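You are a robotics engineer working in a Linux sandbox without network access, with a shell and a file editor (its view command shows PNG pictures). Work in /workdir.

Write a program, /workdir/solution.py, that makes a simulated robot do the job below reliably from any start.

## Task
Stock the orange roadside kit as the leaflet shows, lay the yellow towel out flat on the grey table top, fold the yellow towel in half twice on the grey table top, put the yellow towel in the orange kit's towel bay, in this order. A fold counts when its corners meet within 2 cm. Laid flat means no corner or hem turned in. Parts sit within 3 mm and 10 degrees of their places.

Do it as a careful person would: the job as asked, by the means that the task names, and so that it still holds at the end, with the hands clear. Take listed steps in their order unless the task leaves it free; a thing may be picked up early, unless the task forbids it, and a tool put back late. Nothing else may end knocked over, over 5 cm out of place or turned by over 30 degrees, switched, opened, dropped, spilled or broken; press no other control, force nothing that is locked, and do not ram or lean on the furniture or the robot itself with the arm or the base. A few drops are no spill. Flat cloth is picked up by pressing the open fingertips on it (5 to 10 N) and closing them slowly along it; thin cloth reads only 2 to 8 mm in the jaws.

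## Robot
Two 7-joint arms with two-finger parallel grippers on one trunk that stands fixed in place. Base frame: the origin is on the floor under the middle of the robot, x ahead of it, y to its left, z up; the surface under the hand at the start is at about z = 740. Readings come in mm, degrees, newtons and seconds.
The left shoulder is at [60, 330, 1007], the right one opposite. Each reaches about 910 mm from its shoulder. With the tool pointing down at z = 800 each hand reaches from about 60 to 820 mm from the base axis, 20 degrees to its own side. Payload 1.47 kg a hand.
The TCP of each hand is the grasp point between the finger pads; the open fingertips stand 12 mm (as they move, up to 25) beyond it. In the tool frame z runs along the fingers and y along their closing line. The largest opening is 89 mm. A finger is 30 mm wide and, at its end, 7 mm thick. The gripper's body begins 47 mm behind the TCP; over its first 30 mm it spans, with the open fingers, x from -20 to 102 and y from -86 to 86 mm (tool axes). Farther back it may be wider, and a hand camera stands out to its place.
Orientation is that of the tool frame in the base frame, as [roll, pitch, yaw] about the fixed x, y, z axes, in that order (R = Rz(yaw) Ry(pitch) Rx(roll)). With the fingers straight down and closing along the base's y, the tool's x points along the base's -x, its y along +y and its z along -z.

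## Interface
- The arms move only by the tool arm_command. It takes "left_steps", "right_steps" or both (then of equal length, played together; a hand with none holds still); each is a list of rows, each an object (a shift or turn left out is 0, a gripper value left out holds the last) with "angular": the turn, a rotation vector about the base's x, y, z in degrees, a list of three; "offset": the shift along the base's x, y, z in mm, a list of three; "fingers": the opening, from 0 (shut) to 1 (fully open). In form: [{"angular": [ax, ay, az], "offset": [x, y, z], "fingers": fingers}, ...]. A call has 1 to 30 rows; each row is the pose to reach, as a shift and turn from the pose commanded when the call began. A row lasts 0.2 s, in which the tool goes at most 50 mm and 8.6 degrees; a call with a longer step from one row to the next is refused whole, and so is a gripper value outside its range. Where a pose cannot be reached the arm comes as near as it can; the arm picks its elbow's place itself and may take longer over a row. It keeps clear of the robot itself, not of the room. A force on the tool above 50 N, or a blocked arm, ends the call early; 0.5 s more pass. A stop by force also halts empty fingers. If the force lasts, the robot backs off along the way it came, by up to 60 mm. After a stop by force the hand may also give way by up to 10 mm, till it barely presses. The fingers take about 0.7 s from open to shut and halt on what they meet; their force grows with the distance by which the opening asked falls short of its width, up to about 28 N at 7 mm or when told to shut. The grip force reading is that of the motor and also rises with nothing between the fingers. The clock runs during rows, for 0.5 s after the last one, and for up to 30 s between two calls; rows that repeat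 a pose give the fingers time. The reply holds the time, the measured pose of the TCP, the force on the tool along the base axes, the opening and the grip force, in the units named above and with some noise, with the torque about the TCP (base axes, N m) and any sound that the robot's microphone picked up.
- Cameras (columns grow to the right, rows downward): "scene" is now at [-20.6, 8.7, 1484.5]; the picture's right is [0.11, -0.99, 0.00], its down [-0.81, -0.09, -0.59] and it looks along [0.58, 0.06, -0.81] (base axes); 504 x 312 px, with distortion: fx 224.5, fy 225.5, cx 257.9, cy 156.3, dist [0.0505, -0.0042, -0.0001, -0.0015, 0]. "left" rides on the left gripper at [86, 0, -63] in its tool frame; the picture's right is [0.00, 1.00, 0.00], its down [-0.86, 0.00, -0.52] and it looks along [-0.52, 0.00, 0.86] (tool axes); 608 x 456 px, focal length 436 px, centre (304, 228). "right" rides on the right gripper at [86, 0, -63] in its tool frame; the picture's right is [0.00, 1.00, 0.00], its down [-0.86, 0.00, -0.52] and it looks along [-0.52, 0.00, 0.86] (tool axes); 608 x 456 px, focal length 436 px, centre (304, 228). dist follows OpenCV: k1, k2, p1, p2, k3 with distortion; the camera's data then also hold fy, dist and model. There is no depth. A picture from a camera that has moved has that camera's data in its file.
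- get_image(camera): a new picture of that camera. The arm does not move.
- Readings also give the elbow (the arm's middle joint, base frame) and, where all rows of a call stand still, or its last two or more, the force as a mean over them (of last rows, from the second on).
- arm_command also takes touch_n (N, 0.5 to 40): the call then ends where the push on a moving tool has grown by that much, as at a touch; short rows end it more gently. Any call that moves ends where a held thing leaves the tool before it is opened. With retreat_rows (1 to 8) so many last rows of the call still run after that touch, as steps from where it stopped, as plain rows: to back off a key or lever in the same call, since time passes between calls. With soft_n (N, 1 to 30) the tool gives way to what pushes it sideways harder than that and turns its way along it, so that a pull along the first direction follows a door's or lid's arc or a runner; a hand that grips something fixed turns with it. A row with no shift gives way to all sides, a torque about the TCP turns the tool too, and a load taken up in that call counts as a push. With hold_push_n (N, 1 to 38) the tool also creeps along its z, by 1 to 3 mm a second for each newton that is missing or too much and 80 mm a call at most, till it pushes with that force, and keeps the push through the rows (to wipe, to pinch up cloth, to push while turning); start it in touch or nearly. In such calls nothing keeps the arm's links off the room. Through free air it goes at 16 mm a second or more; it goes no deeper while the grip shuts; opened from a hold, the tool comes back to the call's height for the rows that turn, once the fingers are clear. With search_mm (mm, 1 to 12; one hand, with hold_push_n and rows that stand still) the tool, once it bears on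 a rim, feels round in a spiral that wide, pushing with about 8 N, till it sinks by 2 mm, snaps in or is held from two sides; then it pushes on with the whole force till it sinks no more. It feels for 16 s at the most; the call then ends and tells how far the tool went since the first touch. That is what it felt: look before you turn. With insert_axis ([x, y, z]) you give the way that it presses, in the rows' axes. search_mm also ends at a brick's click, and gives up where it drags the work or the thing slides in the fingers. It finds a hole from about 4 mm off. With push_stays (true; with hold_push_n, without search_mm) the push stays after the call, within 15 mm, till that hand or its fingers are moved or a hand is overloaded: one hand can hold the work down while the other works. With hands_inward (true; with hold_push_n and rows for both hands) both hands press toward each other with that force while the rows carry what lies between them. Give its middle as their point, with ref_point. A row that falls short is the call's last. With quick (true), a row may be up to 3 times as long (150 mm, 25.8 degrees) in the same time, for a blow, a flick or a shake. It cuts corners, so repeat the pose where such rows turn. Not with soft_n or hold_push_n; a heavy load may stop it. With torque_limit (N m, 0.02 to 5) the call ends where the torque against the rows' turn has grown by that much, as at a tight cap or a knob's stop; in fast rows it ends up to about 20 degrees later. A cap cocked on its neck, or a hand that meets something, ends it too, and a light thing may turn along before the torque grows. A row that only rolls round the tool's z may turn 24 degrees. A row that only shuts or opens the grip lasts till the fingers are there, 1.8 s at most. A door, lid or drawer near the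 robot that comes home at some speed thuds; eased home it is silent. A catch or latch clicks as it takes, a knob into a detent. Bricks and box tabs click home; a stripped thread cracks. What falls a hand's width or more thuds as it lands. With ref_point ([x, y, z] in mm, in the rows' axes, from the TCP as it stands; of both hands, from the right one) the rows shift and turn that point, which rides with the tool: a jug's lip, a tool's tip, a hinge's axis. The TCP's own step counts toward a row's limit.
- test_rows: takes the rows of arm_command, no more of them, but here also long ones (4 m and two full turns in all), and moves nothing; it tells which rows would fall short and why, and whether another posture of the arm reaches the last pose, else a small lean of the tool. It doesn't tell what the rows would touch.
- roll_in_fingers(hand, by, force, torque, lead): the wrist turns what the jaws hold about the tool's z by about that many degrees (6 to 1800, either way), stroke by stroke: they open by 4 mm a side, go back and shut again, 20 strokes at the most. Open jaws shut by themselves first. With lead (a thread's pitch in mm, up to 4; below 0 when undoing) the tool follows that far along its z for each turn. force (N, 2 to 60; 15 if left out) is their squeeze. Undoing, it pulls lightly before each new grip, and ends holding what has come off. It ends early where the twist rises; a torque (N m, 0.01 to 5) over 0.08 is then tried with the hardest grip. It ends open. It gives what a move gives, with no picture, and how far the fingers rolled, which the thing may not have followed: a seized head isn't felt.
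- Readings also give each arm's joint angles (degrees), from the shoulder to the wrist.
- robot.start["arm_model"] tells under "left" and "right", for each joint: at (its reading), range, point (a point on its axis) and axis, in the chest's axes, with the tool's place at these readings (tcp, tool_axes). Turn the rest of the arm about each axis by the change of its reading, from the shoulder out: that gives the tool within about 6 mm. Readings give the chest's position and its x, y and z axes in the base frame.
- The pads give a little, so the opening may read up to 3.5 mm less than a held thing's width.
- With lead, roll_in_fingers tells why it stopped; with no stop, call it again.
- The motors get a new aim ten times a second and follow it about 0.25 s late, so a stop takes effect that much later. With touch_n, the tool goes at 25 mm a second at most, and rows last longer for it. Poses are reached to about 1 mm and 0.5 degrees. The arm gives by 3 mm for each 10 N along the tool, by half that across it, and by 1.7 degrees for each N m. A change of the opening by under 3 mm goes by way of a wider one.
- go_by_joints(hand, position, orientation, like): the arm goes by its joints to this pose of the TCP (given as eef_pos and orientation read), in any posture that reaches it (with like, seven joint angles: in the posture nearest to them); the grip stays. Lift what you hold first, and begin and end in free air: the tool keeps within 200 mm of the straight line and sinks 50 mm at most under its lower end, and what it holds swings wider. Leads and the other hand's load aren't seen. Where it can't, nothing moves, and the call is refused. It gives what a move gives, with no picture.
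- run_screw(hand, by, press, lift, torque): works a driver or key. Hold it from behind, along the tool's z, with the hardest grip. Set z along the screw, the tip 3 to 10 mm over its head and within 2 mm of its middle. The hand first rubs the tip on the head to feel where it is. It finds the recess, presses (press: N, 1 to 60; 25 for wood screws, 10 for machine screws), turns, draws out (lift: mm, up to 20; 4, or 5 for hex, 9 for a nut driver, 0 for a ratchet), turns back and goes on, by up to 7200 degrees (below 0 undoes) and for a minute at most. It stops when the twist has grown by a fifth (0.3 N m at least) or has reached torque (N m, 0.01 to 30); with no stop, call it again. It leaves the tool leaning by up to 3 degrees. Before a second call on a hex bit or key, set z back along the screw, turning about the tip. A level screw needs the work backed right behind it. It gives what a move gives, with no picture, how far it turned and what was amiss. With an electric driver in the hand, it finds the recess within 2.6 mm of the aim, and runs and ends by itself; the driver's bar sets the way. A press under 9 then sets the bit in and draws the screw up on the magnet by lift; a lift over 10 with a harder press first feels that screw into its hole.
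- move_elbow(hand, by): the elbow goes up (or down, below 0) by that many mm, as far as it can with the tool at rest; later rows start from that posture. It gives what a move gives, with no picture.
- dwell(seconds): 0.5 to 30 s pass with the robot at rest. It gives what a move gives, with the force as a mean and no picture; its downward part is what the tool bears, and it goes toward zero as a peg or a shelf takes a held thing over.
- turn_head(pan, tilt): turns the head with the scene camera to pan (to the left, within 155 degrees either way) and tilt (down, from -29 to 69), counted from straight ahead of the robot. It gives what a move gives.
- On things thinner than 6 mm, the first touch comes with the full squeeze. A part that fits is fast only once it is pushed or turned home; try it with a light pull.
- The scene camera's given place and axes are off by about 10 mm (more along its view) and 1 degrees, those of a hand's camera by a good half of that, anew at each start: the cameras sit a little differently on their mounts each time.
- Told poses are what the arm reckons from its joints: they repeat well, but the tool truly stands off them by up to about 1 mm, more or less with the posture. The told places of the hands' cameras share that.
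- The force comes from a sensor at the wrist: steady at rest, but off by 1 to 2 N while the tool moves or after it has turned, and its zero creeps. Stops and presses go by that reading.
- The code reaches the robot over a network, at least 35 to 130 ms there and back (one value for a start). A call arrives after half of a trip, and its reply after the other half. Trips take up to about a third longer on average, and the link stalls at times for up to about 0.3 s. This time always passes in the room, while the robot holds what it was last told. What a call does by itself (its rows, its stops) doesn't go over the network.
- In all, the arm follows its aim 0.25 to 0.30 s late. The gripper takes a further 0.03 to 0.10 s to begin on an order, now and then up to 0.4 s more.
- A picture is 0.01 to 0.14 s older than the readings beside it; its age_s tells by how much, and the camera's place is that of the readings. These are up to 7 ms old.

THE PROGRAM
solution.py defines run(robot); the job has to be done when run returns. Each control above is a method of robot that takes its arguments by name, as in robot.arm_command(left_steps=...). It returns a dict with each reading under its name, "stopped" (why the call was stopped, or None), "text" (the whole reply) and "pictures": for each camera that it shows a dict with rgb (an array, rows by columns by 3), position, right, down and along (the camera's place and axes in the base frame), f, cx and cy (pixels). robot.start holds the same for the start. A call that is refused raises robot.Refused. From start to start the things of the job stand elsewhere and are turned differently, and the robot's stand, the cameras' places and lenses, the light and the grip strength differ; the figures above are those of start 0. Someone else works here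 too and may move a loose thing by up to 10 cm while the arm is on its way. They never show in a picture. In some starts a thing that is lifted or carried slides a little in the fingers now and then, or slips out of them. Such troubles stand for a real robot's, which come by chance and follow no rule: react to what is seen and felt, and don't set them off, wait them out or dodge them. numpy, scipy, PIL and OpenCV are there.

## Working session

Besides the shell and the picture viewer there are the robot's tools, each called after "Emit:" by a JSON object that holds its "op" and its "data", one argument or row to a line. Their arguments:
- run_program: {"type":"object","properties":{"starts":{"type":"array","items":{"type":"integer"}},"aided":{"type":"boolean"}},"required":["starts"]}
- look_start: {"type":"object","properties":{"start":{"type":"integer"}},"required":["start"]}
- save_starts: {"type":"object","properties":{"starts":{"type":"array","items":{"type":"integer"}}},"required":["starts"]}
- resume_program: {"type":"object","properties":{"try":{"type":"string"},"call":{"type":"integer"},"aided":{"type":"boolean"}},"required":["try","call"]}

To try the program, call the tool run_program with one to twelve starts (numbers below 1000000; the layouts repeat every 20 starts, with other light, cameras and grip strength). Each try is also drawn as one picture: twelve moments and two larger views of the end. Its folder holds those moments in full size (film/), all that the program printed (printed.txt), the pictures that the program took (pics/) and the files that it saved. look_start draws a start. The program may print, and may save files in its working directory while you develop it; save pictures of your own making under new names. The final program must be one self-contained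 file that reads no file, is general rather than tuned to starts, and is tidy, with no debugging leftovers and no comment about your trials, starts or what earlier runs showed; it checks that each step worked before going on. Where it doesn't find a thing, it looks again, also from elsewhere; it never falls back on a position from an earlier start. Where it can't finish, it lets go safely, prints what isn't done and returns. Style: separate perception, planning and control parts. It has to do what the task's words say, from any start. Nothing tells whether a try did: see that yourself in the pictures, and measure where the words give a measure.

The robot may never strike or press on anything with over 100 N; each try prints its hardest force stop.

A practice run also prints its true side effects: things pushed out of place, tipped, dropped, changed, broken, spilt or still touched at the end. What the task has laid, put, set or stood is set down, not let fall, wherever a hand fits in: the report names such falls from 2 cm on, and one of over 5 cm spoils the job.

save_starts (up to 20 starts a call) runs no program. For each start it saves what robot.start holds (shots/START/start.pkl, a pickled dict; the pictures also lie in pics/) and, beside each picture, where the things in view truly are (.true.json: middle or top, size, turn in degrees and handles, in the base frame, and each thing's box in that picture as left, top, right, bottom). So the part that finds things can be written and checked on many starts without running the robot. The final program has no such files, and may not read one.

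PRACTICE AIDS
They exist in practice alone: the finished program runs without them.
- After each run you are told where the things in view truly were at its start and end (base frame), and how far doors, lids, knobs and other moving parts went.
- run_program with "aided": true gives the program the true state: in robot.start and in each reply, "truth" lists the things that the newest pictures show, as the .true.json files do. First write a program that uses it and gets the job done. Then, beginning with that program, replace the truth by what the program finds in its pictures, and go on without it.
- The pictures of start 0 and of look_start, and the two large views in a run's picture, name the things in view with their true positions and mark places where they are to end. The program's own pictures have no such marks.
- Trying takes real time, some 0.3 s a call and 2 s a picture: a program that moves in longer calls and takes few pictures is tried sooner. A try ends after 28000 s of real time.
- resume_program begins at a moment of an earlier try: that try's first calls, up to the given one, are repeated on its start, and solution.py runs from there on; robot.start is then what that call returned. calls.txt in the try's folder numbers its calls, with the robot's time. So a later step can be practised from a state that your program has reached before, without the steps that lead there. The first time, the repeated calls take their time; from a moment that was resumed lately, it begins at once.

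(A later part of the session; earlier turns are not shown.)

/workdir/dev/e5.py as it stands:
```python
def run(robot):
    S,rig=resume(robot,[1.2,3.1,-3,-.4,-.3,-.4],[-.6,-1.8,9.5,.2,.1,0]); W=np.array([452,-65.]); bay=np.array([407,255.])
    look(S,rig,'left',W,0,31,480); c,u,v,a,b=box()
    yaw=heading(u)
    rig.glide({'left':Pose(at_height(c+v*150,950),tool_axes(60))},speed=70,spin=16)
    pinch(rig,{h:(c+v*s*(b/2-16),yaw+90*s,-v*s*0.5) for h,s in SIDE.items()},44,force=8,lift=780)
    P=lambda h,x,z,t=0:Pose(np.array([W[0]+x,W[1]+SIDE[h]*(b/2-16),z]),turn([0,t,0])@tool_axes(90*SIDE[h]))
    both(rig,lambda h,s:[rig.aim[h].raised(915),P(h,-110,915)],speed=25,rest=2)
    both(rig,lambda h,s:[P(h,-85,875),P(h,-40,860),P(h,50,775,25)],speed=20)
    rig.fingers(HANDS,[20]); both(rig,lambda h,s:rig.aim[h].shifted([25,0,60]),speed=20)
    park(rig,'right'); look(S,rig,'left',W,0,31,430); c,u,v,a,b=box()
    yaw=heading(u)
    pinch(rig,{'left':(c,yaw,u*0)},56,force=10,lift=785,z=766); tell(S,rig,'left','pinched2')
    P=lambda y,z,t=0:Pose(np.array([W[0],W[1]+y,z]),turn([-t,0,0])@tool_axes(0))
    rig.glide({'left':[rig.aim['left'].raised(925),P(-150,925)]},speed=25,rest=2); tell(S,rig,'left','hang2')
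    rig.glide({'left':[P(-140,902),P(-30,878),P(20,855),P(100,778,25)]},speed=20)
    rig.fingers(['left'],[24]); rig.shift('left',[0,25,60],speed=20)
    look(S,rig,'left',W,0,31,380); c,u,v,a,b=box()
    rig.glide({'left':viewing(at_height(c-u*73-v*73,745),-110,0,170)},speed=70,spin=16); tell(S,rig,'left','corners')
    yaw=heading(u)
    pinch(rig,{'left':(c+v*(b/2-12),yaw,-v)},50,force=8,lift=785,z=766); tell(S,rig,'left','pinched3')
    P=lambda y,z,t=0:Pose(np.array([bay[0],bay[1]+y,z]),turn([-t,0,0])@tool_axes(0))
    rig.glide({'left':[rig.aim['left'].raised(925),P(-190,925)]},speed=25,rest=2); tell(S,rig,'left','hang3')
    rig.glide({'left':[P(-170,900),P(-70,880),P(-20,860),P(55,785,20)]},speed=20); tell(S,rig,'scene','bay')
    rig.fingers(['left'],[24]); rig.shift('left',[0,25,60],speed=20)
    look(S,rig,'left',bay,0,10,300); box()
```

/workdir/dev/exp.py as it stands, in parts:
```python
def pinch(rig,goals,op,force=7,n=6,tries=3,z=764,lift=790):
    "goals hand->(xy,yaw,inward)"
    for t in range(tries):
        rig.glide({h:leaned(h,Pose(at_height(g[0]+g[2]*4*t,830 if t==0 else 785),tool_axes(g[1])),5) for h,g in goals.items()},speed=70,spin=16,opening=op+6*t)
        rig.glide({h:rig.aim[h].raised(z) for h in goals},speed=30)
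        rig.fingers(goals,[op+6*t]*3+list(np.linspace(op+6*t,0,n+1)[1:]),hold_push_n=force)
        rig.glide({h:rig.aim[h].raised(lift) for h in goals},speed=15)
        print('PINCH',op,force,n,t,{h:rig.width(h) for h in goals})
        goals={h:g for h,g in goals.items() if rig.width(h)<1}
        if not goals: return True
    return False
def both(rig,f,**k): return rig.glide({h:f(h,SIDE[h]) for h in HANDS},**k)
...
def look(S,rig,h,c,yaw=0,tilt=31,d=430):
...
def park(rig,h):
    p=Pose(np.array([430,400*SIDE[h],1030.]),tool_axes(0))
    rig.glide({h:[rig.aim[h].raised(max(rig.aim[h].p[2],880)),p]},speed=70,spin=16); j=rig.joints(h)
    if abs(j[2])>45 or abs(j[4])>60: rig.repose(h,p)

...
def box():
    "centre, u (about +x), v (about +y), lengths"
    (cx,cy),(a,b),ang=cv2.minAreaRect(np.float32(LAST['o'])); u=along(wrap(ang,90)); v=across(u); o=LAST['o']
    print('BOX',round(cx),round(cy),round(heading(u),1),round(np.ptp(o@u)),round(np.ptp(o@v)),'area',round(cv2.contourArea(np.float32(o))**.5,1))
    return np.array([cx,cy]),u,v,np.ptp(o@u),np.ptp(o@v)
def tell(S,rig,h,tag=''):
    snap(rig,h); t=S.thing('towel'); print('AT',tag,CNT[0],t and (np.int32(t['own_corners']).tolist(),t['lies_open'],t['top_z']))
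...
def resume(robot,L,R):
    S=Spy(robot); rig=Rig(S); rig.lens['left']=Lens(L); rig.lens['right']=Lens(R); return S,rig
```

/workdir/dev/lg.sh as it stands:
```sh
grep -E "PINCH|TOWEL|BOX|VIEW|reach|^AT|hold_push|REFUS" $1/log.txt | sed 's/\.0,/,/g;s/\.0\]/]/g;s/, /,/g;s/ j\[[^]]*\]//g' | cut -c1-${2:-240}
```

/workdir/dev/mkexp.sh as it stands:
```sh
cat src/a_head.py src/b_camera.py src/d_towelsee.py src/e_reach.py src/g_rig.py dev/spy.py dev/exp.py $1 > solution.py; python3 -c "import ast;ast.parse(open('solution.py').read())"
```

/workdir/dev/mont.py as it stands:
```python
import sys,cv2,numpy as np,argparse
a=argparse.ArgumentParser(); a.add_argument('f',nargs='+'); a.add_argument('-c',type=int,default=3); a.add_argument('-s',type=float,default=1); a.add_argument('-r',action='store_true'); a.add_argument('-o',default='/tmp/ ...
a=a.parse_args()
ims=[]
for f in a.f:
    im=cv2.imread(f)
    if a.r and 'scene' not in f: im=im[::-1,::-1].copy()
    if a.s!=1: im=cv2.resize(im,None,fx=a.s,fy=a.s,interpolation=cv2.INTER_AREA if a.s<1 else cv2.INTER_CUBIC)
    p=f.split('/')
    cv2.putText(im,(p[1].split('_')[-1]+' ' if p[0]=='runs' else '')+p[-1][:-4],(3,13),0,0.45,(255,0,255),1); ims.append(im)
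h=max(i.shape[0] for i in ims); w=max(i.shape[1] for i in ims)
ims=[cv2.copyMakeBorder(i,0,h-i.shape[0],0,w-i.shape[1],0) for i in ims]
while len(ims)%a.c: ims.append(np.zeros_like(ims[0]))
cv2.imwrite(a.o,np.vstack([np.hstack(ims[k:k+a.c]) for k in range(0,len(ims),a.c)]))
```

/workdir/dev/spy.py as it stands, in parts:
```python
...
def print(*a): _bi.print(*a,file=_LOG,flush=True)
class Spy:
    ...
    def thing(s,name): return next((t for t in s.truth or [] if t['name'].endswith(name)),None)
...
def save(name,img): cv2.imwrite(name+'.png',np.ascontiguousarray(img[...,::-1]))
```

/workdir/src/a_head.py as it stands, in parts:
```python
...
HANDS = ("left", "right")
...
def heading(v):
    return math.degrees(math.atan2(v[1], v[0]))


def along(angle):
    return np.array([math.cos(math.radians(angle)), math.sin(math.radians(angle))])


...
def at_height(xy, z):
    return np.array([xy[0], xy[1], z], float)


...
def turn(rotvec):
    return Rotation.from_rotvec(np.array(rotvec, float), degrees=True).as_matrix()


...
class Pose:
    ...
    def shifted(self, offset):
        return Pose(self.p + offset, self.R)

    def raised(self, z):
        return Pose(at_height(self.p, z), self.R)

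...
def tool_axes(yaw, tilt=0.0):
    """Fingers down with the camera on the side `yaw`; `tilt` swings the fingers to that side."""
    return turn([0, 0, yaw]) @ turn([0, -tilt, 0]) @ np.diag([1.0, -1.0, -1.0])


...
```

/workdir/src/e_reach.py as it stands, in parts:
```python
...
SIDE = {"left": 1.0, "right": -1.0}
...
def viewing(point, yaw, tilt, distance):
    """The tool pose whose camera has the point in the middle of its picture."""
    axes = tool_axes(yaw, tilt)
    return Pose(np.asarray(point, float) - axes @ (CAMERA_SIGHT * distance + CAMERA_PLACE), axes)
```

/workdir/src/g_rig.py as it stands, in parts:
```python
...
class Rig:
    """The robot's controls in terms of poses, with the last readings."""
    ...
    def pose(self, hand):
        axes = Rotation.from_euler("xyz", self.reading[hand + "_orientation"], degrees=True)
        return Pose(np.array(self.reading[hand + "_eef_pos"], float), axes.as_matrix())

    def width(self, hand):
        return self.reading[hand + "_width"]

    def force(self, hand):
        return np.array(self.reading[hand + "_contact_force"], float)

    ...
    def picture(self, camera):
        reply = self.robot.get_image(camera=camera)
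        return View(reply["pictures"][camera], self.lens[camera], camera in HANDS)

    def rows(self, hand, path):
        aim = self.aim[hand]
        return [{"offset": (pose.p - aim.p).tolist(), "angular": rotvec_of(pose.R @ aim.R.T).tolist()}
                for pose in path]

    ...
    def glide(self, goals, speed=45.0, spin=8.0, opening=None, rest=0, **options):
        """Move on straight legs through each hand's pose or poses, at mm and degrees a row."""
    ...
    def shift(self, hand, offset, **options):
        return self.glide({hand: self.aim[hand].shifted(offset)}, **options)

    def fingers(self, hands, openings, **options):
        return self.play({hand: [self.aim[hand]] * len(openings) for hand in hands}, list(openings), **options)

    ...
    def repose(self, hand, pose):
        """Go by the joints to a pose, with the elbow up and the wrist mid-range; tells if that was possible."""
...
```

```bash
cd /workdir; sh dev/lg.sh runs/012_start10 150; python3 dev/mont.py runs/012_start10/v{02,04,06,08,10,12,13}.png -c 7 -s 0.55
```

```text
  # 4 arm 142.5 10 l p[430.9,-64.7,764.3] F[-1.5,0.9,4.5] w55.5 M[0.02,-0.06,0.01] o[-180,0.3,-3.2] hold_push_n=4  
  # 5 arm 146.1 29 l p[430.5,-64.2,767.3] F[-1.3,0.5,5] w3.3 M[0.03,-0.12,0] o[179.9,-0.1,-3.3] hold_push_n=4  
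AT -64 4 6 t 3.6 w 3.3 top 784.0 dy [  9.  11. -17. -17.] bottom 26.0 top 28.0
  # 7 arm 148.4 39 l p[430.4,-64.2,760.3] F[-0.7,-0.1,0.3] w74.7 M[0.03,-0.11,0] o[179.9,0.2,-3.2] hold_push_n=4  
  # 12 arm 153.7 58 l p[433.2,17.7,763.7] F[-2.8,1.7,18.9] w57.4 M[0.25,-0.01,-0.02] o[-179.7,-0.4,-3.3] hold_push_n=20  
  # 13 arm 157.1 77 l p[435.3,17.8,766.9] F[-1.9,3.7,20.8] w5.2 M[0.2,-0.01,0] o[179.9,-0.7,-2.8] hold_push_n=20  
AT 20 20 6 t 3.4 w 5.2 top 766.0 dy [ 15.  14.  -8. -16.] bottom 31.0 top 22.0
  # 15 arm 159.4 90 l p[431.1,20.4,761.5] F[-0.5,-0.2,0.3] w75.1 M[0.03,-0.08,0] o[-179.9,0,-2.9] hold_push_n=4  
  # 20 arm 164.7 103 l p[431.2,-121.2,763.9] F[-1.7,0.9,7.5] w56.2 M[0.04,-0.06,0.02] o[180,-0.1,-2.9] hold_push_n=7  
  # 21 arm 166.9 113 l p[432.2,-121.3,767.6] F[-0.9,1,7.4] w12.6 M[0.03,-0.09,0.02] o[179.8,-0.3,-2.9] hold_push_n=7  
AT -120 7 1 t 2.2 w 12.6 top 770.0 dy [ 20.  18. -17. -16.] bottom 36.0 top 35.0
  # 23 arm 169.4 127 l p[431.1,-120.2,761] F[-0.5,-0.2,0.6] w75.1 M[0.02,-0.08,0] o[-179.8,-0.1,-2.9] hold_push_n=4  
  # 28 arm 174.4 141 l p[431,-30.6,764] F[-0.9,1.6,6.7] w56.2 M[0.07,-0.05,0.01] o[-180,-0.2,-3] hold_push_n=7  
  # 29 arm 179.4 166 l p[434.8,-31.7,767] F[-1.6,-0.8,6] w4.8 M[-0.01,-0.02,0.01] o[179.8,-0.1,-3.1] hold_push_n=7  
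AT -30 7 -14 t 5.0 w 4.8 top 765.0 dy [  8.   9. -15. -15.] bottom 23.0 top 24.0
  # 31 arm 181.7 178 l p[435.2,-30.1,761.3] F[-0.3,-0.1,0.6] w74.4 M[0.02,-0.05,0] o[179.7,0.2,-3.2] hold_push_n=4  
  # 36 arm 186.6 191 l p[431.7,49.3,763.8] F[-2.8,1.2,13.4] w57.0 M[0.11,0.04,-0.01] o[-179.7,-0.2,-3.1] hold_push_n=14  
  # 37 arm 192.4 220 l p[434.2,49.7,767.4] F[-0.4,2.2,13.8] w7.8 M[0.14,-0.06,-0.01] o[179.9,-0.4,-2.9] hold_push_n=14  
AT 50 14 1 t 5.8 w 7.8 top 783.0 dy [ 10.  13. -11. -12.] bottom 22.0 top 24.0
  # 39 arm 194.7 233 l p[430.4,49.8,760.7] F[-0.5,0.1,0.6] w75.1 M[-0.01,-0.08,0] o[-179.8,0,-2.9] hold_push_n=4  
  # 44 arm 199.6 250 l p[431.5,-90.2,764.1] F[-0.8,0.5,2.9] w56.2 M[-0.02,-0.06,0] o[180,-0.1,-3.2] hold_push_n=2  
  # 45 arm 206.8 286 l p[431.1,-89.8,767.5] F[-0.6,0.1,1.3] w2.2 M[0,-0.08,0] o[179.7,-0.3,-3.2] hold_push_n=2  
AT -90 2 3 t 7.2 w 2.2 top 762.0 dy [ 3. 19.  1.  1.] bottom 2.0 top 18.0
  # 47 arm 209.1 298 l p[431.5,-89.4,760.8] F[-0.5,-0.2,0.6] w75.1 M[0.02,-0.09,-0.01] o[179.8,-0.3,-3.2] hold_push_n=4  
TOWEL [[376,-193,741],[375,-170,747],[361,74,742],[357,60,746]] 0.45 763.0
VIEW 13 call 50
```

View /tmp/m.png

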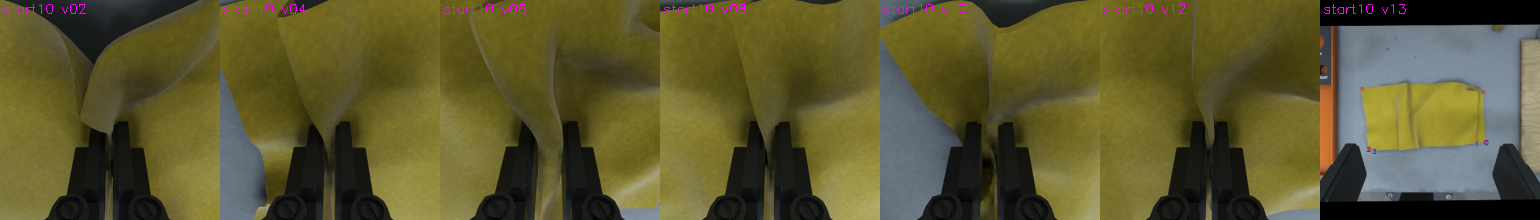

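```bash
cd /workdir && python3 - <<'E'
s=open('dev/exp.py').read()
s=s.replace("""        rig.fingers(goals,[op+6*t]*3+list(np.linspace(op+6*t,0,n+1)[1:]),hold_push_n=force)
""","""        rig.fingers(goals,[op+6*t]*3,hold_push_n=force)
        rig.fingers(goals,list(np.linspace(op+6*t,0,n+1)),hold_push_n=force)
""").replace("force=7,n=6","force=7,n=4")
open('dev/exp.py','w').write(s)
s=open('dev/e5.py').read()
i=s.index("    look(S,rig,'left',W,0,31,480)"); j=s.index("park(rig,'right'); look")
s=s[:i]+"    "+s[j+19:]
s=s.replace("56,force=10,lift=785,z=766","56,force=7,lift=785").replace("force=8,lift=785,z=766","force=7,lift=785")
open('dev/e7.py','w').write(s)
E
cat dev/e7.py | head -8; sh dev/mkexp.sh dev/e7.py
```

```text
def run(robot):
    S,rig=resume(robot,[1.2,3.1,-3,-.4,-.3,-.4],[-.6,-1.8,9.5,.2,.1,0]); W=np.array([452,-65.]); bay=np.array([407,255.])
    look(S,rig,'left',W,0,31,430); c,u,v,a,b=box()
    yaw=heading(u)
    pinch(rig,{'left':(c,yaw,u*0)},56,force=7,lift=785); tell(S,rig,'left','pinched2')
    P=lambda y,z,t=0:Pose(np.array([W[0],W[1]+y,z]),turn([-t,0,0])@tool_axes(0))
    rig.glide({'left':[rig.aim['left'].raised(925),P(-150,925)]},speed=25,rest=2); tell(S,rig,'left','hang2')
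    rig.glide({'left':[P(-140,902),P(-30,878),P(20,855),P(100,778,25)]},speed=20)
```

Emit:
{"op": "resume_program", "data": {
  "try": "011_start10",
  "call": 70,
  "aided": true
}}

```text
start 10: the program ran to its end; ended at 191 s after 31 calls; force stops 0; side effects: none; picture: runs/013_start10/film.png
truly, at the start (base frame, mm): green grease pot middle [312.0, -256.0, 764.0], turned -8.0 degrees; red tape roll middle [522.0, -519.0, 749.0], turned 96.0 degrees; spare wheel bearing middle [620.0, -326.0, 756.0], turned -131.0 degrees; yellow paste bottle middle [604.0, -496.0, 774.0], turned 63.0 degrees; gold wheel nut middle [419.0, -475.0, 755.0], turned -121.0 degrees; gold wheel nut middle [431.0, -364.0, 764.0], turned -80.0 degrees; gold wheel nut middle [641.0, -217.0, 755.0], turned -47.0 degrees; blue penlight middle [371.0, -519.0, 778.0], turned 18.0 degrees; yellow towel middle [486.0, -63.0, 754.0], its own corners [[509.0, 43.0, 741.0], [605.0, -84.0, 741.0], [531.0, -170.0, 741.0], [427.0, -82.0, 741.0]], 38% lying open; grey table top top [620.0, -55.0, 740.0], turned -90.0 degrees; orange kit's towel bay top [407.0, 255.0, 744.0], turned -90.0 degrees; spares board middle [460.0, -355.0, 744.0], turned -90.0 degrees; orange kit tray middle [472.0, 255.0, 750.0], turned -90.0 degrees; roadside kit leaflet middle [781.0, -172.0, 873.0], turned -89.0 degrees
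truly, at the end (base frame, mm): green grease pot middle [312.0, -256.0, 764.0], turned -7.0 degrees; red tape roll middle [522.0, -519.0, 749.0], turned 96.0 degrees; spare wheel bearing middle [620.0, -326.0, 756.0], turned -131.0 degrees; yellow paste bottle middle [604.0, -496.0, 774.0], turned 63.0 degrees; gold wheel nut middle [419.0, -475.0, 755.0], turned -121.0 degrees; gold wheel nut middle [431.0, -364.0, 764.0], turned -80.0 degrees; gold wheel nut middle [641.0, -217.0, 755.0], turned -47.0 degrees; blue penlight middle [371.0, -519.0, 778.0], turned 18.0 degrees; yellow towel middle [423.0, 240.0, 752.0], its own corners [[430.0, 141.0, 765.0], [382.0, 167.0, 753.0], [344.0, 173.0, 745.0], [401.0, 146.0, 763.0]], 30% lying open; grey table top top [620.0, -55.0, 740.0], turned -90.0 degrees; orange kit's towel bay top [407.0, 255.0, 744.0], turned -90.0 degrees; orange kit tray middle [472.0, 255.0, 750.0], turned -90.0 degrees; spares board middle [460.0, -355.0, 744.0], turned -90.0 degrees
```

```bash
cd /workdir; sh dev/lg.sh runs/013_start10 150; python3 dev/mont.py runs/013_start10/v0[2-9].png -c 4 -s 0.8
```

```text
TOWEL [[361,-212,741],[365,-202,743],[367,84,747],[365,83,746]] 0.51 766.0
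VIEW 1 call 2
BOX 430 -64 -3.1 149 300 area 205.2
  # 5 arm 143.2 11 l p[429.7,-64.7,764] F[-2.5,0.6,8] w55.9 M[0.1,-0.03,0.02] o[-180,0,-3.5] hold_push_n=7  
  # 6 arm 150.2 46 l p[430.8,-65.3,767.2] F[-1,0.1,7.2] w5.2 M[0.03,-0.12,0] o[180,-0.1,-3.5] hold_push_n=7  
PINCH 56 7 4 0 {'left': 3.3}
AT pinched2 2 ([[392,-200,741],[392,-188,746],[369,64,747],[366,63,746]],0.42,793.0)
AT hang2 3 ([[437,-212,741],[416,-237,766],[400,-209,767],[418,-202,758]],0.11,926.0)
TOWEL [[443,-128,741],[420,-107,748],[390,-87,741],[419,-116,741]] 0.28 776.0
VIEW 4 call 15
BOX 465 -35 11.6 166 170 area 153.9
AT corners 5 ([[443,-128,741],[420,-107,748],[390,-87,741],[419,-116,741]],0.28,776.0)
  # 20 arm 171.1 142 l p[450.8,36.8,764.1] F[-0.7,-1.3,7.4] w50.7 M[-0.19,-0.09,-0.02] o[179.1,0.1,11.6] hold_push_n=7  
  # 21 arm 178.1 180 l p[451.1,39.1,767.5] F[-1.4,0.7,8] w3.7 M[-0.02,-0.09,0] o[179.6,0,12] hold_push_n=7  
PINCH 50 7 4 0 {'left': 3.0}
AT pinched3 6 ([[459,-114,741],[436,-92,749],[400,-82,741],[433,-105,741]],0.26,788.0)
AT hang3 7 ([[424,38,741],[382,44,768],[344,69,766],[393,58,741]],0.11,921.0)
AT bay 8 ([[430,142,765],[382,167,752],[344,173,745],[401,146,763]],0.29,781.0)
TOWEL [[430,141,765],[382,167,753],[344,173,745],[401,146,763]] 0.3 778.0
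VIEW 9 call 31
BOX 423 230 14.0 185 190 area 162.9
```

View /tmp/m.png

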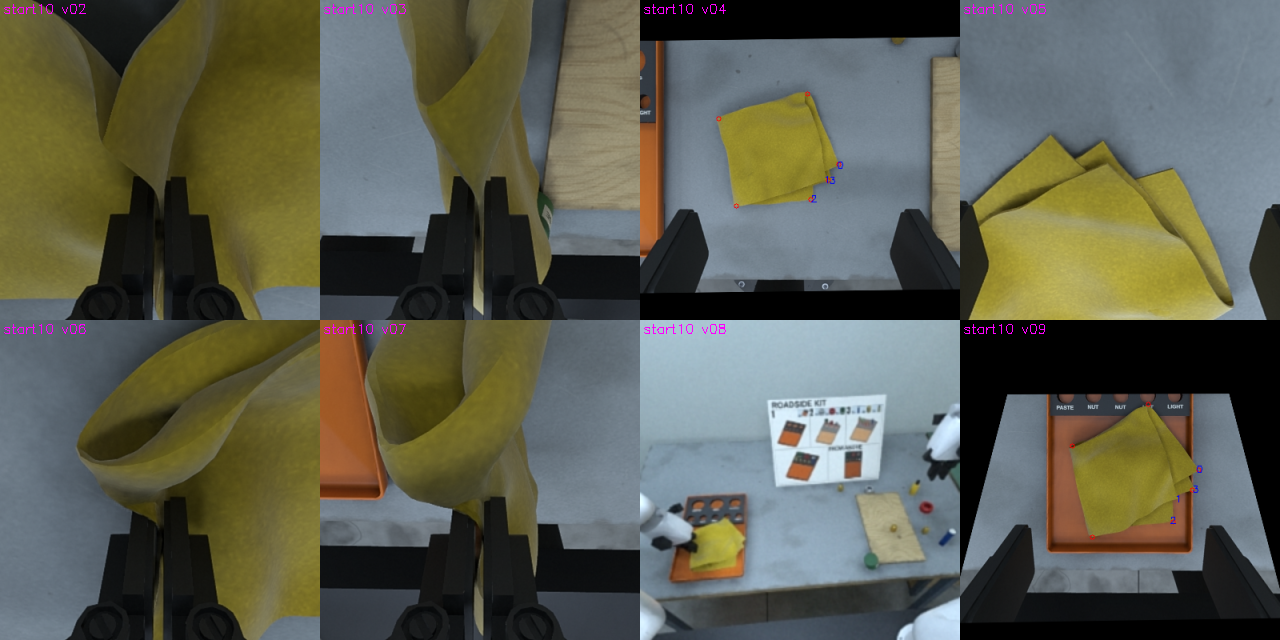

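```bash
cd /workdir
cat > dev/e8.py <<'E'
def run(robot):
    S=Spy(robot); rig=Rig(S)
    for h,g in SIDE.items(): rig.repose(h,Pose(np.array([420,380*g,1050.]),tool_axes(0)))
    def test(goals):
        st={}
        for h,(p,yaw,tilt) in goals.items():
            a=rig.aim[h]; path=[Pose(a.p+(p+[0,0,100]-a.p)*t,tool_axes(yaw*min(1,1.5*t),tilt*min(1,1.5*t))) for t in np.linspace(0,1,9)[1:]]+[Pose(p,tool_axes(yaw,tilt))]
            st[h+'_steps']=rig.rows(h,path)
        try: r=robot.test_rows(**st)
        except robot.Refused as e: return 'REF '+str(e)[:80]
        return ' '.join(k[0]+':'+str(v) for k,v in r.items() if 'short' in k) or 'ok'
    first=True
    for W in((400,-65),(400,135),(550,135),(480,35)):
        for phi in(90,45,135,5,175):
            out=[]
            for t in(0,4,8,12,18):
                d=along(phi)*57
                r=test({'left':(at_height(W+d,766),phi,-t),'right':(at_height(W-d,766),phi-180,-t)})
                if r!='ok' and first: print(r); first=False
                out.append(r if r=='ok' else r[:12]+('ARM' if 'other arm' in r else r[12:90]))
                if r=='ok': break
            print('AT',W,phi,t,out[-2:])
    for p in((300,280),(260,280),(220,280),(180,280),(220,150),(160,100)):
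        print('AT',p,[test({'left':(at_height(p,766),0,-t)})[:100] for t in(0,15,30)])
E
sh dev/mkexp.sh dev/e8.py
```

```text
(no output)
```

Emit:
{"op": "run_program", "data": {
  "starts": [10],
  "aided": true
}}

```text
start 10: the program ran to its end; ended at 11 s after 52 calls; force stops 0; side effects: none; picture: runs/014_start10/film.png
truly, at the start (base frame, mm): green grease pot middle [312.0, -256.0, 764.0], turned -8.0 degrees; red tape roll middle [522.0, -519.0, 749.0], turned 96.0 degrees; spare wheel bearing middle [620.0, -326.0, 756.0], turned -131.0 degrees; yellow paste bottle middle [604.0, -496.0, 774.0], turned 63.0 degrees; gold wheel nut middle [419.0, -475.0, 755.0], turned -121.0 degrees; gold wheel nut middle [431.0, -364.0, 764.0], turned -80.0 degrees; gold wheel nut middle [641.0, -217.0, 755.0], turned -47.0 degrees; blue penlight middle [371.0, -519.0, 778.0], turned 18.0 degrees; yellow towel middle [486.0, -63.0, 754.0], its own corners [[509.0, 43.0, 741.0], [605.0, -84.0, 741.0], [531.0, -170.0, 741.0], [427.0, -82.0, 741.0]], 38% lying open; grey table top top [620.0, -55.0, 740.0], turned -90.0 degrees; orange kit's towel bay top [407.0, 255.0, 744.0], turned -90.0 degrees; spares board middle [460.0, -355.0, 744.0], turned -90.0 degrees; orange kit tray middle [472.0, 255.0, 750.0], turned -90.0 degrees; roadside kit leaflet middle [781.0, -172.0, 873.0], turned -89.0 degrees
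truly, at the end (base frame, mm): green grease pot middle [312.0, -256.0, 764.0], turned -8.0 degrees; red tape roll middle [522.0, -519.0, 749.0], turned 96.0 degrees; spare wheel bearing middle [620.0, -326.0, 756.0], turned -131.0 degrees; yellow paste bottle middle [604.0, -496.0, 774.0], turned 63.0 degrees; gold wheel nut middle [419.0, -475.0, 755.0], turned -121.0 degrees; gold wheel nut middle [431.0, -364.0, 764.0], turned -80.0 degrees; gold wheel nut middle [641.0, -217.0, 755.0], turned -47.0 degrees; blue penlight middle [371.0, -519.0, 778.0], turned 18.0 degrees; yellow towel middle [486.0, -63.0, 754.0], its own corners [[509.0, 43.0, 741.0], [605.0, -84.0, 741.0], [531.0, -170.0, 741.0], [427.0, -82.0, 741.0]], 38% lying open; grey table top top [620.0, -55.0, 740.0], turned -90.0 degrees; orange kit's towel bay top [407.0, 255.0, 744.0], turned -90.0 degrees; spares board middle [460.0, -355.0, 744.0], turned -90.0 degrees; orange kit tray middle [472.0, 255.0, 750.0], turned -90.0 degrees
```

```bash
cd /workdir; cut -c1-400 runs/014_start10/log.txt | tail -n 28
```

```text
  # 2 go_ 7.2 9 r p[419.5,-380.0,1049.9] F[0.0,-0.9,-3.3] w88.8 M[0.13,0.01,0.0] o[-180.0,0.2,-0.1] j[-7,-22,0,125,0,77,-7]  
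AT (400, -65) 90 0 ['ok']
AT (400, -65) 45 0 ['ok']
AT (400, -65) 135 0 ['ok']
AT (400, -65) 5 0 ['ok']
l:row 8, 9 (row 8: the arm would meet the robot's body; short by 44.0 mm and 0.0 degrees; another posture of the arm reaches the last pose)
AT (400, -65) 175 18 ["l:row 7, 8, 9 (row 7: the arm would meet the robot's body; short by 43.0 mm and 0.0 degree", "l:row 6, 7, 8, 9 (row 6: the arm would meet the robot's body; short by 4.0 mm and 1.0 degr"]
AT (400, 135) 90 0 ['ok']
AT (400, 135) 45 0 ['ok']
AT (400, 135) 135 0 ['ok']
AT (400, 135) 5 18 ["r:row 6, 7, 8, 9 (row 6: the arm would meet the robot's body; short by 10.0 mm and 2.0 deg", "r:row 6, 7, 8, 9 (row 6: the arm would meet the robot's body; short by 26.0 mm and 4.0 deg"]
AT (400, 135) 175 0 ['ok']
AT (550, 135) 90 0 ['ok']
AT (550, 135) 45 0 ['ok']
AT (550, 135) 135 0 ['ok']
AT (550, 135) 5 18 ['r:row 7, 8, 9 (row 7: joint 7 at its end (1 is at the shoulder); short by 17.0 mm and 0.0 ', 'r:row 7, 8, 9 (row 7: joint 7 at its end (1 is at the shoulder); short by 18.0 mm and 0.0 ']
AT (550, 135) 175 0 ['ok']
AT (480, 35) 90 0 ['ok']
AT (480, 35) 45 0 ['ok']
AT (480, 35) 135 0 ['ok']
AT (480, 35) 5 0 ['ok']
AT (480, 35) 175 0 ['ok']
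AT (300, 280) ['ok', 'ok', 'ok']
AT (260, 280) ['ok', 'ok', 'ok']
AT (220, 280) ['l:row 9 (row 9: joint 2, 4 at its end (1 is at the shoulder); short by 26.0 mm and 0.0 degrees; anot', 'ok', 'ok']
AT (180, 280) ['l:row 9 (row 9: joint 2, 4 at its end (1 is at the shoulder); short by 84.0 mm and 0.0 degrees; anot', 'ok', 'ok']
AT (220, 150) ['ok', 'ok', 'ok']
AT (160, 100) ['ok', 'ok', 'ok']
```

```bash
cd /workdir && python3 -c "
import pickle;d=pickle.load(open('shots/0/start.pkl','rb'))
for h in('left','right'):print(d['arm_model'][h]['range'])"; cat > dev/e7.py <<'E'
def run(robot):
    S,rig=resume(robot,[1.2,3.1,-3,-.4,-.3,-.4],[-.6,-1.8,9.5,.2,.1,0]); W=np.array([452,-65.]); bay=np.array([407,255.])
    look(S,rig,'left',W,0,31,430); c,u,v,a,b=box()
    yaw=heading(u); Y={'left':0,'right':-179.9}
    both(rig,lambda h,s:Pose(at_height(c+u*s*70+v*s*150,920),tool_axes(Y[h]*0.9)),speed=70,spin=16)
    pinch(rig,{h:(c+u*s*(a/2-15),yaw+Y[h],u*0) for h,s in SIDE.items()},50,force=8,lift=785); tell(S,rig,'right','pinched2');tell(S,rig,'left','pinched2')
    P=lambda h,y,z,t=0:Pose(np.array([W[0]+SIDE[h]*(a/2-15),W[1]+y,z]),turn([-t,0,0])@tool_axes(Y[h]))
    both(rig,lambda h,s:[rig.aim[h].raised(915),P(h,-130,915)],speed=25,rest=2); tell(S,rig,'right','hang2'); tell(S,rig,'left','hang2')
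    both(rig,lambda h,s:[P(h,-120,897),P(h,-35,872),P(h,10,850),P(h,90,778,20)],speed=20)
    rig.fingers(HANDS,[24]); both(rig,lambda h,s:rig.aim[h].shifted([0,25,60]),speed=20)
    both(rig,lambda h,s:Pose(at_height(W+[s*70,s*150],920),tool_axes(Y[h]*0.9)),speed=70,spin=16); park(rig,'right')
    look(S,rig,'left',W,0,31,380); c,u,v,a,b=box()
    rig.glide({'left':viewing(at_height(c-u*73-v*73,745),-110,0,170)},speed=70,spin=16); tell(S,rig,'left','corners')
    yaw=heading(u)
    pinch(rig,{'left':(c+v*(b/2-8),yaw,-v)},40,force=7,lift=775); tell(S,rig,'left','pinched3')
    P=lambda y,z,t=0:Pose(np.array([bay[0],bay[1]+y,z]),turn([-t,0,0])@tool_axes(0))
    rig.glide({'left':[P(-150,795,25),P(-80,795,25),P(65,785,25)]},speed=20); tell(S,rig,'scene','bay')
    rig.fingers(['left'],[24]); rig.shift('left',[0,25,60],speed=20)
    look(S,rig,'left',bay,0,10,300); box()
E
sh dev/mkexp.sh dev/e7.py
```

```text
[[-175.0, 175.0], [-116.0, 118.0], [-175.0, 175.0], [-3.0, 181.0], [-175.0, 175.0], [-95.0, 178.0], [-175.0, 175.0]]
[[-175.0, 175.0], [-116.0, 118.0], [-175.0, 175.0], [-3.0, 181.0], [-175.0, 175.0], [-95.0, 178.0], [-175.0, 175.0]]
```

Emit:
{"op": "resume_program", "data": {
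  "try": "011_start10",
  "call": 70,
  "aided": true
}}

```text
start 10: the program ran to its end; ended at 232 s after 44 calls; force stops 0; side effects: none; picture: runs/015_start10/film.png
truly, at the start (base frame, mm): green grease pot middle [312.0, -256.0, 764.0], turned -8.0 degrees; red tape roll middle [522.0, -519.0, 749.0], turned 96.0 degrees; spare wheel bearing middle [620.0, -326.0, 756.0], turned -131.0 degrees; yellow paste bottle middle [604.0, -496.0, 774.0], turned 63.0 degrees; gold wheel nut middle [419.0, -475.0, 755.0], turned -121.0 degrees; gold wheel nut middle [431.0, -364.0, 764.0], turned -80.0 degrees; gold wheel nut middle [641.0, -217.0, 755.0], turned -47.0 degrees; blue penlight middle [371.0, -519.0, 778.0], turned 18.0 degrees; yellow towel middle [486.0, -63.0, 754.0], its own corners [[509.0, 43.0, 741.0], [605.0, -84.0, 741.0], [531.0, -170.0, 741.0], [427.0, -82.0, 741.0]], 38% lying open; grey table top top [620.0, -55.0, 740.0], turned -90.0 degrees; orange kit's towel bay top [407.0, 255.0, 744.0], turned -90.0 degrees; spares board middle [460.0, -355.0, 744.0], turned -90.0 degrees; orange kit tray middle [472.0, 255.0, 750.0], turned -90.0 degrees; roadside kit leaflet middle [781.0, -172.0, 873.0], turned -89.0 degrees
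truly, at the end (base frame, mm): green grease pot middle [312.0, -256.0, 764.0], turned -7.0 degrees; red tape roll middle [522.0, -519.0, 749.0], turned 96.0 degrees; spare wheel bearing middle [620.0, -326.0, 756.0], turned -131.0 degrees; yellow paste bottle middle [604.0, -496.0, 774.0], turned 63.0 degrees; gold wheel nut middle [419.0, -475.0, 755.0], turned -121.0 degrees; gold wheel nut middle [431.0, -364.0, 764.0], turned -80.0 degrees; gold wheel nut middle [641.0, -217.0, 755.0], turned -47.0 degrees; blue penlight middle [371.0, -519.0, 778.0], turned 18.0 degrees; yellow towel middle [413.0, 208.0, 756.0], its own corners [[394.0, 82.0, 750.0], [315.0, 254.0, 749.0], [327.0, 157.0, 746.0], [431.0, 146.0, 753.0]], 35% lying open; grey table top top [620.0, -55.0, 740.0], turned -90.0 degrees; orange kit's towel bay top [407.0, 255.0, 744.0], turned -90.0 degrees; orange kit tray middle [472.0, 255.0, 750.0], turned -90.0 degrees; spares board middle [460.0, -355.0, 744.0], turned -90.0 degrees
```

```bash
cd /workdir; sh dev/lg.sh runs/015_start10 220; python3 dev/mont.py runs/015_start10/v{02,03,04,05,06,07,08,10}.png -c 4 -s 0.8
```

```text
TOWEL [[361,-212,741],[365,-202,743],[367,84,747],[365,83,746]] 0.51 766.0
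VIEW 1 call 2
BOX 430 -64 -3.1 149 300 area 205.2
  # 6 arm 151.4 25 l p[489.1,-68.4,765.5] F[-1.9,0.1,7.6] w47.4 M[0.08,-0.03,0.01] o[179.9,0.1,-3.5] r p[370.8,-61.3,766] F[-1.7,-0.2,8.8] w50.0 M[-0.14,-0.08,0] o[179.9,-0.2,176.8] hold_push_n=8  
  # 7 arm 159.0 62 l p[489.1,-68.6,767] F[-0.6,-0.2,6.8] w3.0 M[-0.01,-0.06,-0.01] o[179.7,-0.1,-3.5] r p[370.5,-61.9,768.1] F[-0.8,0.8,7.8] w3.3 M[-0.12,-0.05,-0.01] o[179.6,-0.2,176.9] hold_push_n=8  
PINCH 50 8 4 0 {'left': 3,'right': 3.3}
AT pinched2 2 ([[368,-205,741],[365,-187,746],[368,63,745],[375,72,751]],0.46,776.0)
AT pinched2 3 ([[368,-205,741],[365,-187,746],[368,63,745],[375,72,751]],0.46,776.0)
AT hang2 4 ([[444,-200,741],[396,-202,761],[391,-179,760],[477,-130,747]],0.16,905.0)
AT hang2 5 ([[444,-200,741],[399,-196,762],[393,-186,759],[477,-130,747]],0.15,905.0)
TOWEL [[482,-169,741],[396,-109,743],[392,-104,741],[492,-62,741]] 0.32 773.0
VIEW 6 call 20
BOX 462 -51 24.5 167 229 area 164.4
AT corners 7 ([[482,-169,741],[396,-109,743],[392,-104,741],[492,-62,741]],0.32,773.0)
  # 25 arm 186.8 166 l p[419.1,44.9,765.1] F[0,-1,7.9] w40.7 M[-0.19,-0.07,0] o[179.5,0.1,24.5] hold_push_n=7  
  # 26 arm 193.8 196 l p[418.6,45.5,766.4] F[-0.7,-0.7,7.3] w0.0 M[-0.06,0,0] o[179.6,0.3,24.5] hold_push_n=7  
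PINCH 40 7 4 0 {'left': 0.0}
  # 30 arm 197.4 210 l p[419.1,41.7,764.4] F[-0.1,-1.2,7.7] w46.2 M[-0.17,-0.11,-0.01] o[-179.9,-0.2,24.6] hold_push_n=7  
  # 31 arm 209.2 262 l p[419.1,42.8,766.7] F[-0.7,0.4,7.3] w1.5 M[-0.01,-0.04,-0.01] o[-179.7,-0.1,24.7] hold_push_n=7  
PINCH 40 7 4 1 {'left': 0.0}
  # 35 arm 214.0 281 l p[420.6,38.6,764.4] F[-0.6,0,5.7] w52.2 M[-0.12,-0.15,-0.01] o[-179.9,0.1,24.5] hold_push_n=7  
  # 36 arm 222.0 322 l p[420.7,38.9,770.9] F[-2.5,1.8,11.8] w1.9 M[0.15,-0.15,0] o[-179.7,-0.3,24.5] hold_push_n=7  
PINCH 40 7 4 2 {'left': 1.9}
AT pinched3 8 ([[480,-127,741],[373,-56,747],[384,-75,742],[480,-21,741]],0.31,774.0)
AT bay 9 ([[395,82,751],[315,254,748],[327,157,747],[431,146,753]],0.34,783.0)
TOWEL [[394,82,750],[315,254,749],[327,157,746],[431,146,753]] 0.35 781.0
VIEW 10 call 44
BOX 400 213 8.6 164 262 area 175.8
```

View /tmp/m.png

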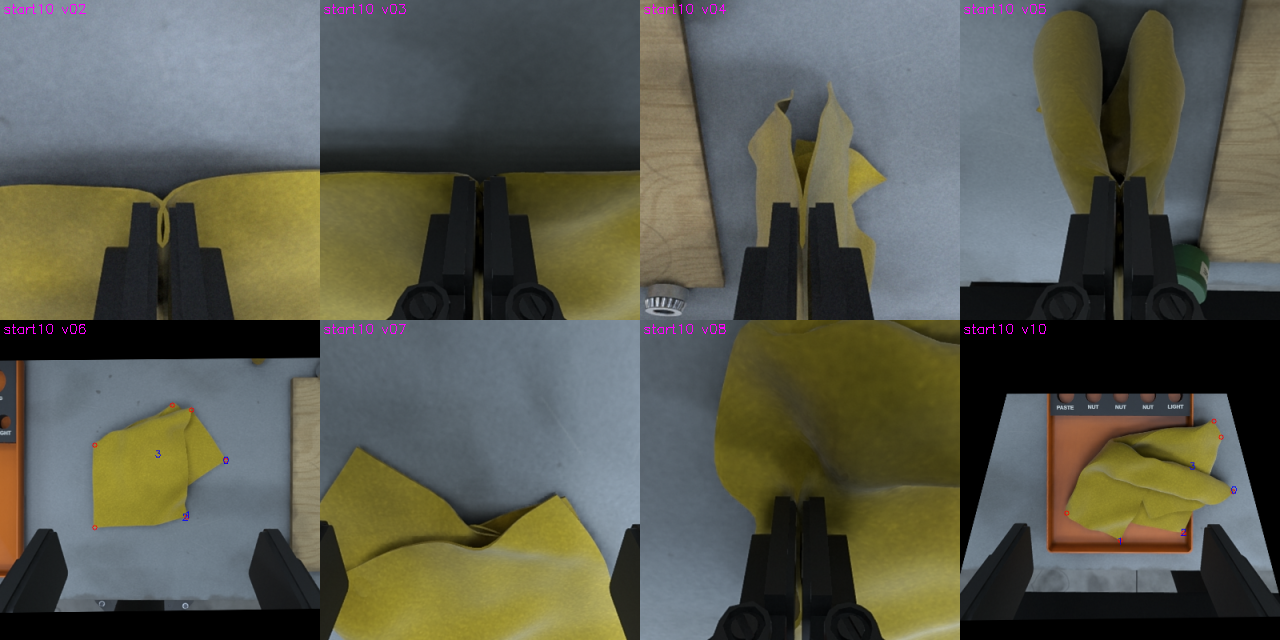

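```bash
cd /workdir && cat > dev/e6.py <<'E'
def run(robot):
    S,rig=resume(robot,[1.2,3.1,-3,-.4,-.3,-.4],[-.6,-1.8,9.5,.2,.1,0]); W=np.array([452,-65.]); h='right'
    park(rig,'left'); ims=[]
    def T(tag,a=None):
        v=rig.picture(h); ims.append(v.rgb[190:400,164:444]); t=S.thing('towel'); b=np.array(t['own_corners'])
        if a is not None: print('AT',tag,'w',rig.width(h),'z',rig.pose(h).p[2],'F',rig.force(h)[2],'top',t['top_z'],'dy',(b-a)[:,1],'bottom',(b-a)[0,1]-(b-a)[3,1],'top',(b-a)[1,1]-(b-a)[2,1])
        return b
    rig.glide({h:Pose(np.array([380,-200,920.]),tool_axes(-160))},speed=70,spin=16)
    for y,op,f in((-62,80,8),(20,60,16)):
        rig.glide({h:Pose(np.array([383,y,800.]),tool_axes(177))},speed=70,spin=16,opening=op,rest=1)
        rig.glide({h:rig.aim[h].raised(764)},speed=30)
        rig.fingers([h],[op]*4,hold_push_n=f); a=T(''); last=op
        for o in(op*.75,op*.5,op*.25,8,0):
            rig.fingers([h],[o],hold_push_n=f); T(o,a)
        for dz in(8,25):
            rig.shift(h,[0,0,dz],speed=8); T('up',a)
        rig.shift(h,[0,0,-30],speed=15); rig.fingers([h],[50]); rig.glide({h:rig.aim[h].raised(800)},speed=30)
    save('strip',np.vstack([np.hstack(ims[k:k+4]) for k in range(0,16,4)]))
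E
sh dev/mkexp.sh dev/e6.py
```

```text
(no output)
```

Emit:
{"op": "resume_program", "data": {
  "try": "011_start10",
  "call": 70,
  "aided": true
}}

```text
start 10: the program ran to its end; ended at 182 s after 44 calls; force stops 0; side effects: none; picture: runs/016_start10/film.png
truly, at the start (base frame, mm): green grease pot middle [312.0, -256.0, 764.0], turned -8.0 degrees; red tape roll middle [522.0, -519.0, 749.0], turned 96.0 degrees; spare wheel bearing middle [620.0, -326.0, 756.0], turned -131.0 degrees; yellow paste bottle middle [604.0, -496.0, 774.0], turned 63.0 degrees; gold wheel nut middle [419.0, -475.0, 755.0], turned -121.0 degrees; gold wheel nut middle [431.0, -364.0, 764.0], turned -80.0 degrees; gold wheel nut middle [641.0, -217.0, 755.0], turned -47.0 degrees; blue penlight middle [371.0, -519.0, 778.0], turned 18.0 degrees; yellow towel middle [486.0, -63.0, 754.0], its own corners [[509.0, 43.0, 741.0], [605.0, -84.0, 741.0], [531.0, -170.0, 741.0], [427.0, -82.0, 741.0]], 38% lying open; grey table top top [620.0, -55.0, 740.0], turned -90.0 degrees; orange kit's towel bay top [407.0, 255.0, 744.0], turned -90.0 degrees; spares board middle [460.0, -355.0, 744.0], turned -90.0 degrees; orange kit tray middle [472.0, 255.0, 750.0], turned -90.0 degrees; roadside kit leaflet middle [781.0, -172.0, 873.0], turned -89.0 degrees
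truly, at the end (base frame, mm): green grease pot middle [312.0, -256.0, 764.0], turned -7.0 degrees; red tape roll middle [522.0, -519.0, 749.0], turned 96.0 degrees; yellow paste bottle middle [604.0, -496.0, 774.0], turned 63.0 degrees; gold wheel nut middle [419.0, -475.0, 755.0], turned -121.0 degrees; gold wheel nut middle [431.0, -364.0, 764.0], turned -80.0 degrees; blue penlight middle [371.0, -519.0, 778.0], turned 18.0 degrees; yellow towel middle [419.0, -59.0, 745.0], its own corners [[328.0, -186.0, 741.0], [331.0, -166.0, 746.0], [363.0, 54.0, 741.0], [361.0, 39.0, 748.0]], 45% lying open; orange kit's towel bay top [407.0, 255.0, 744.0], turned -90.0 degrees; orange kit tray middle [472.0, 255.0, 750.0], turned -90.0 degrees; spares board middle [460.0, -355.0, 744.0], turned -90.0 degrees; roadside kit leaflet middle [781.0, -172.0, 873.0], turned -89.0 degrees
```

```bash
cd /workdir; grep ^AT runs/016_start10/log.txt
```

```text
AT 60.0 w 60.7 z 763.9 F 11.9 top 766.0 dy [13. 13. -8. -9.] bottom 22.0 top 21.0
AT 40.0 w 39.2 z 767.4 F 7.8 top 769.0 dy [ 25.  24. -22. -22.] bottom 47.0 top 46.0
AT 20.0 w 19.6 z 768.3 F 8.2 top 773.0 dy [ 37.  36. -31. -32.] bottom 69.0 top 67.0
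AT 8 w 8.5 z 768.2 F 6.7 top 776.0 dy [ 45.  43. -38. -39.] bottom 84.0 top 81.0
AT 0 w 4.8 z 768.0 F 8.4 top 777.0 dy [ 45.  45. -41. -42.] bottom 87.0 top 86.0
AT up w 4.8 z 773.9 F 3.0 top 783.0 dy [ 44.  45. -42. -43.] bottom 87.0 top 87.0
AT up w 4.8 z 798.9 F 3.0 top 808.0 dy [ 50.  52. -51. -52.] bottom 102.0 top 103.0
AT 45.0 w 43.3 z 766.5 F 17.7 top 771.0 dy [ 0.  0. -6. -6.] bottom 6.0 top 6.0
AT 30.0 w 28.9 z 767.9 F 15.6 top 767.0 dy [  0.   0. -14. -14.] bottom 14.0 top 14.0
AT 15.0 w 14.8 z 768.3 F 18.4 top 765.0 dy [ -1.  -1. -17. -17.] bottom 16.0 top 16.0
AT 8 w 12.6 z 768.7 F 15.8 top 765.0 dy [ -1.  -1. -18. -18.] bottom 17.0 top 17.0
AT 0 w 10.7 z 769.5 F 15.6 top 765.0 dy [ -1.  -1. -18. -18.] bottom 17.0 top 17.0
AT up w 8.5 z 773.4 F 8.8 top 767.0 dy [ -1.  -1. -18. -17.] bottom 16.0 top 17.0
AT up w 5.2 z 795.3 F 2.9 top 789.0 dy [ -2.  -3. -29. -28.] bottom 26.0 top 26.0
```

View /workdir/runs/016_start10/strip.png

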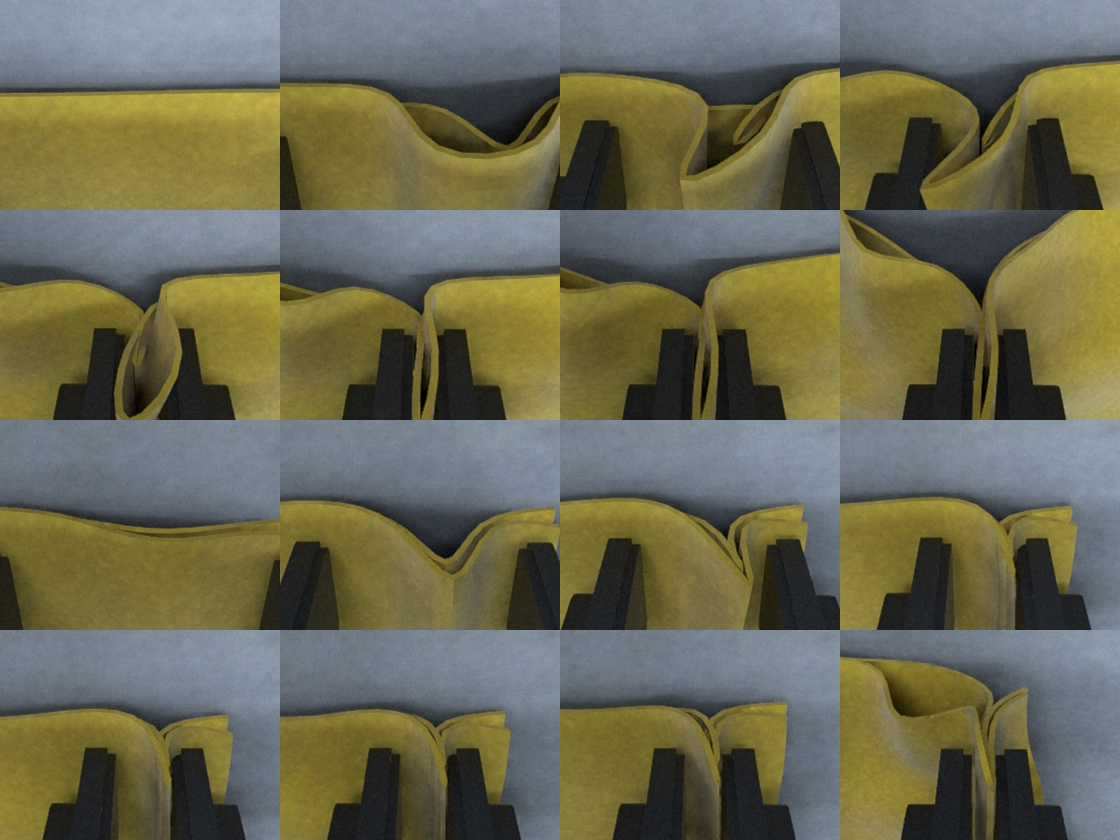

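```bash
cd /workdir && python3 - <<'E'
s=open('dev/exp.py').read()
s=s.replace("""        rig.fingers(goals,list(np.linspace(op+6*t,0,n+1)),hold_push_n=force)
""","""        for o in np.linspace(op+6*t,0,n+1)[1:]: rig.fingers(goals,[o],hold_push_n=force)
""").replace("raised(z) for","raised(z-(3 if op>70 else 0)) for")
open('dev/exp.py','w').write(s)
s=open('dev/e7.py').read()
s=s.replace("(a/2-15)","(a/2-20)").replace("},50,force=8","},80,force=8").replace("raised(915),P(h,-130,915)","raised(895),P(h,-130,895)").replace("[P(h,-120,897),P(h,-35,872),P(h,10,850),P(h,90,778,20)]","[P(h,-120,878),P(h,-35,853),P(h,10,832),P(h,75,778,25)]")
s=s.replace("(c+v*(b/2-8),yaw,-v)},40","(c+v*(b/2-10),yaw,-v)},60")
open('dev/e7.py','w').write(s)
E
sh dev/mkexp.sh dev/e7.py
```

```text
(no output)
```

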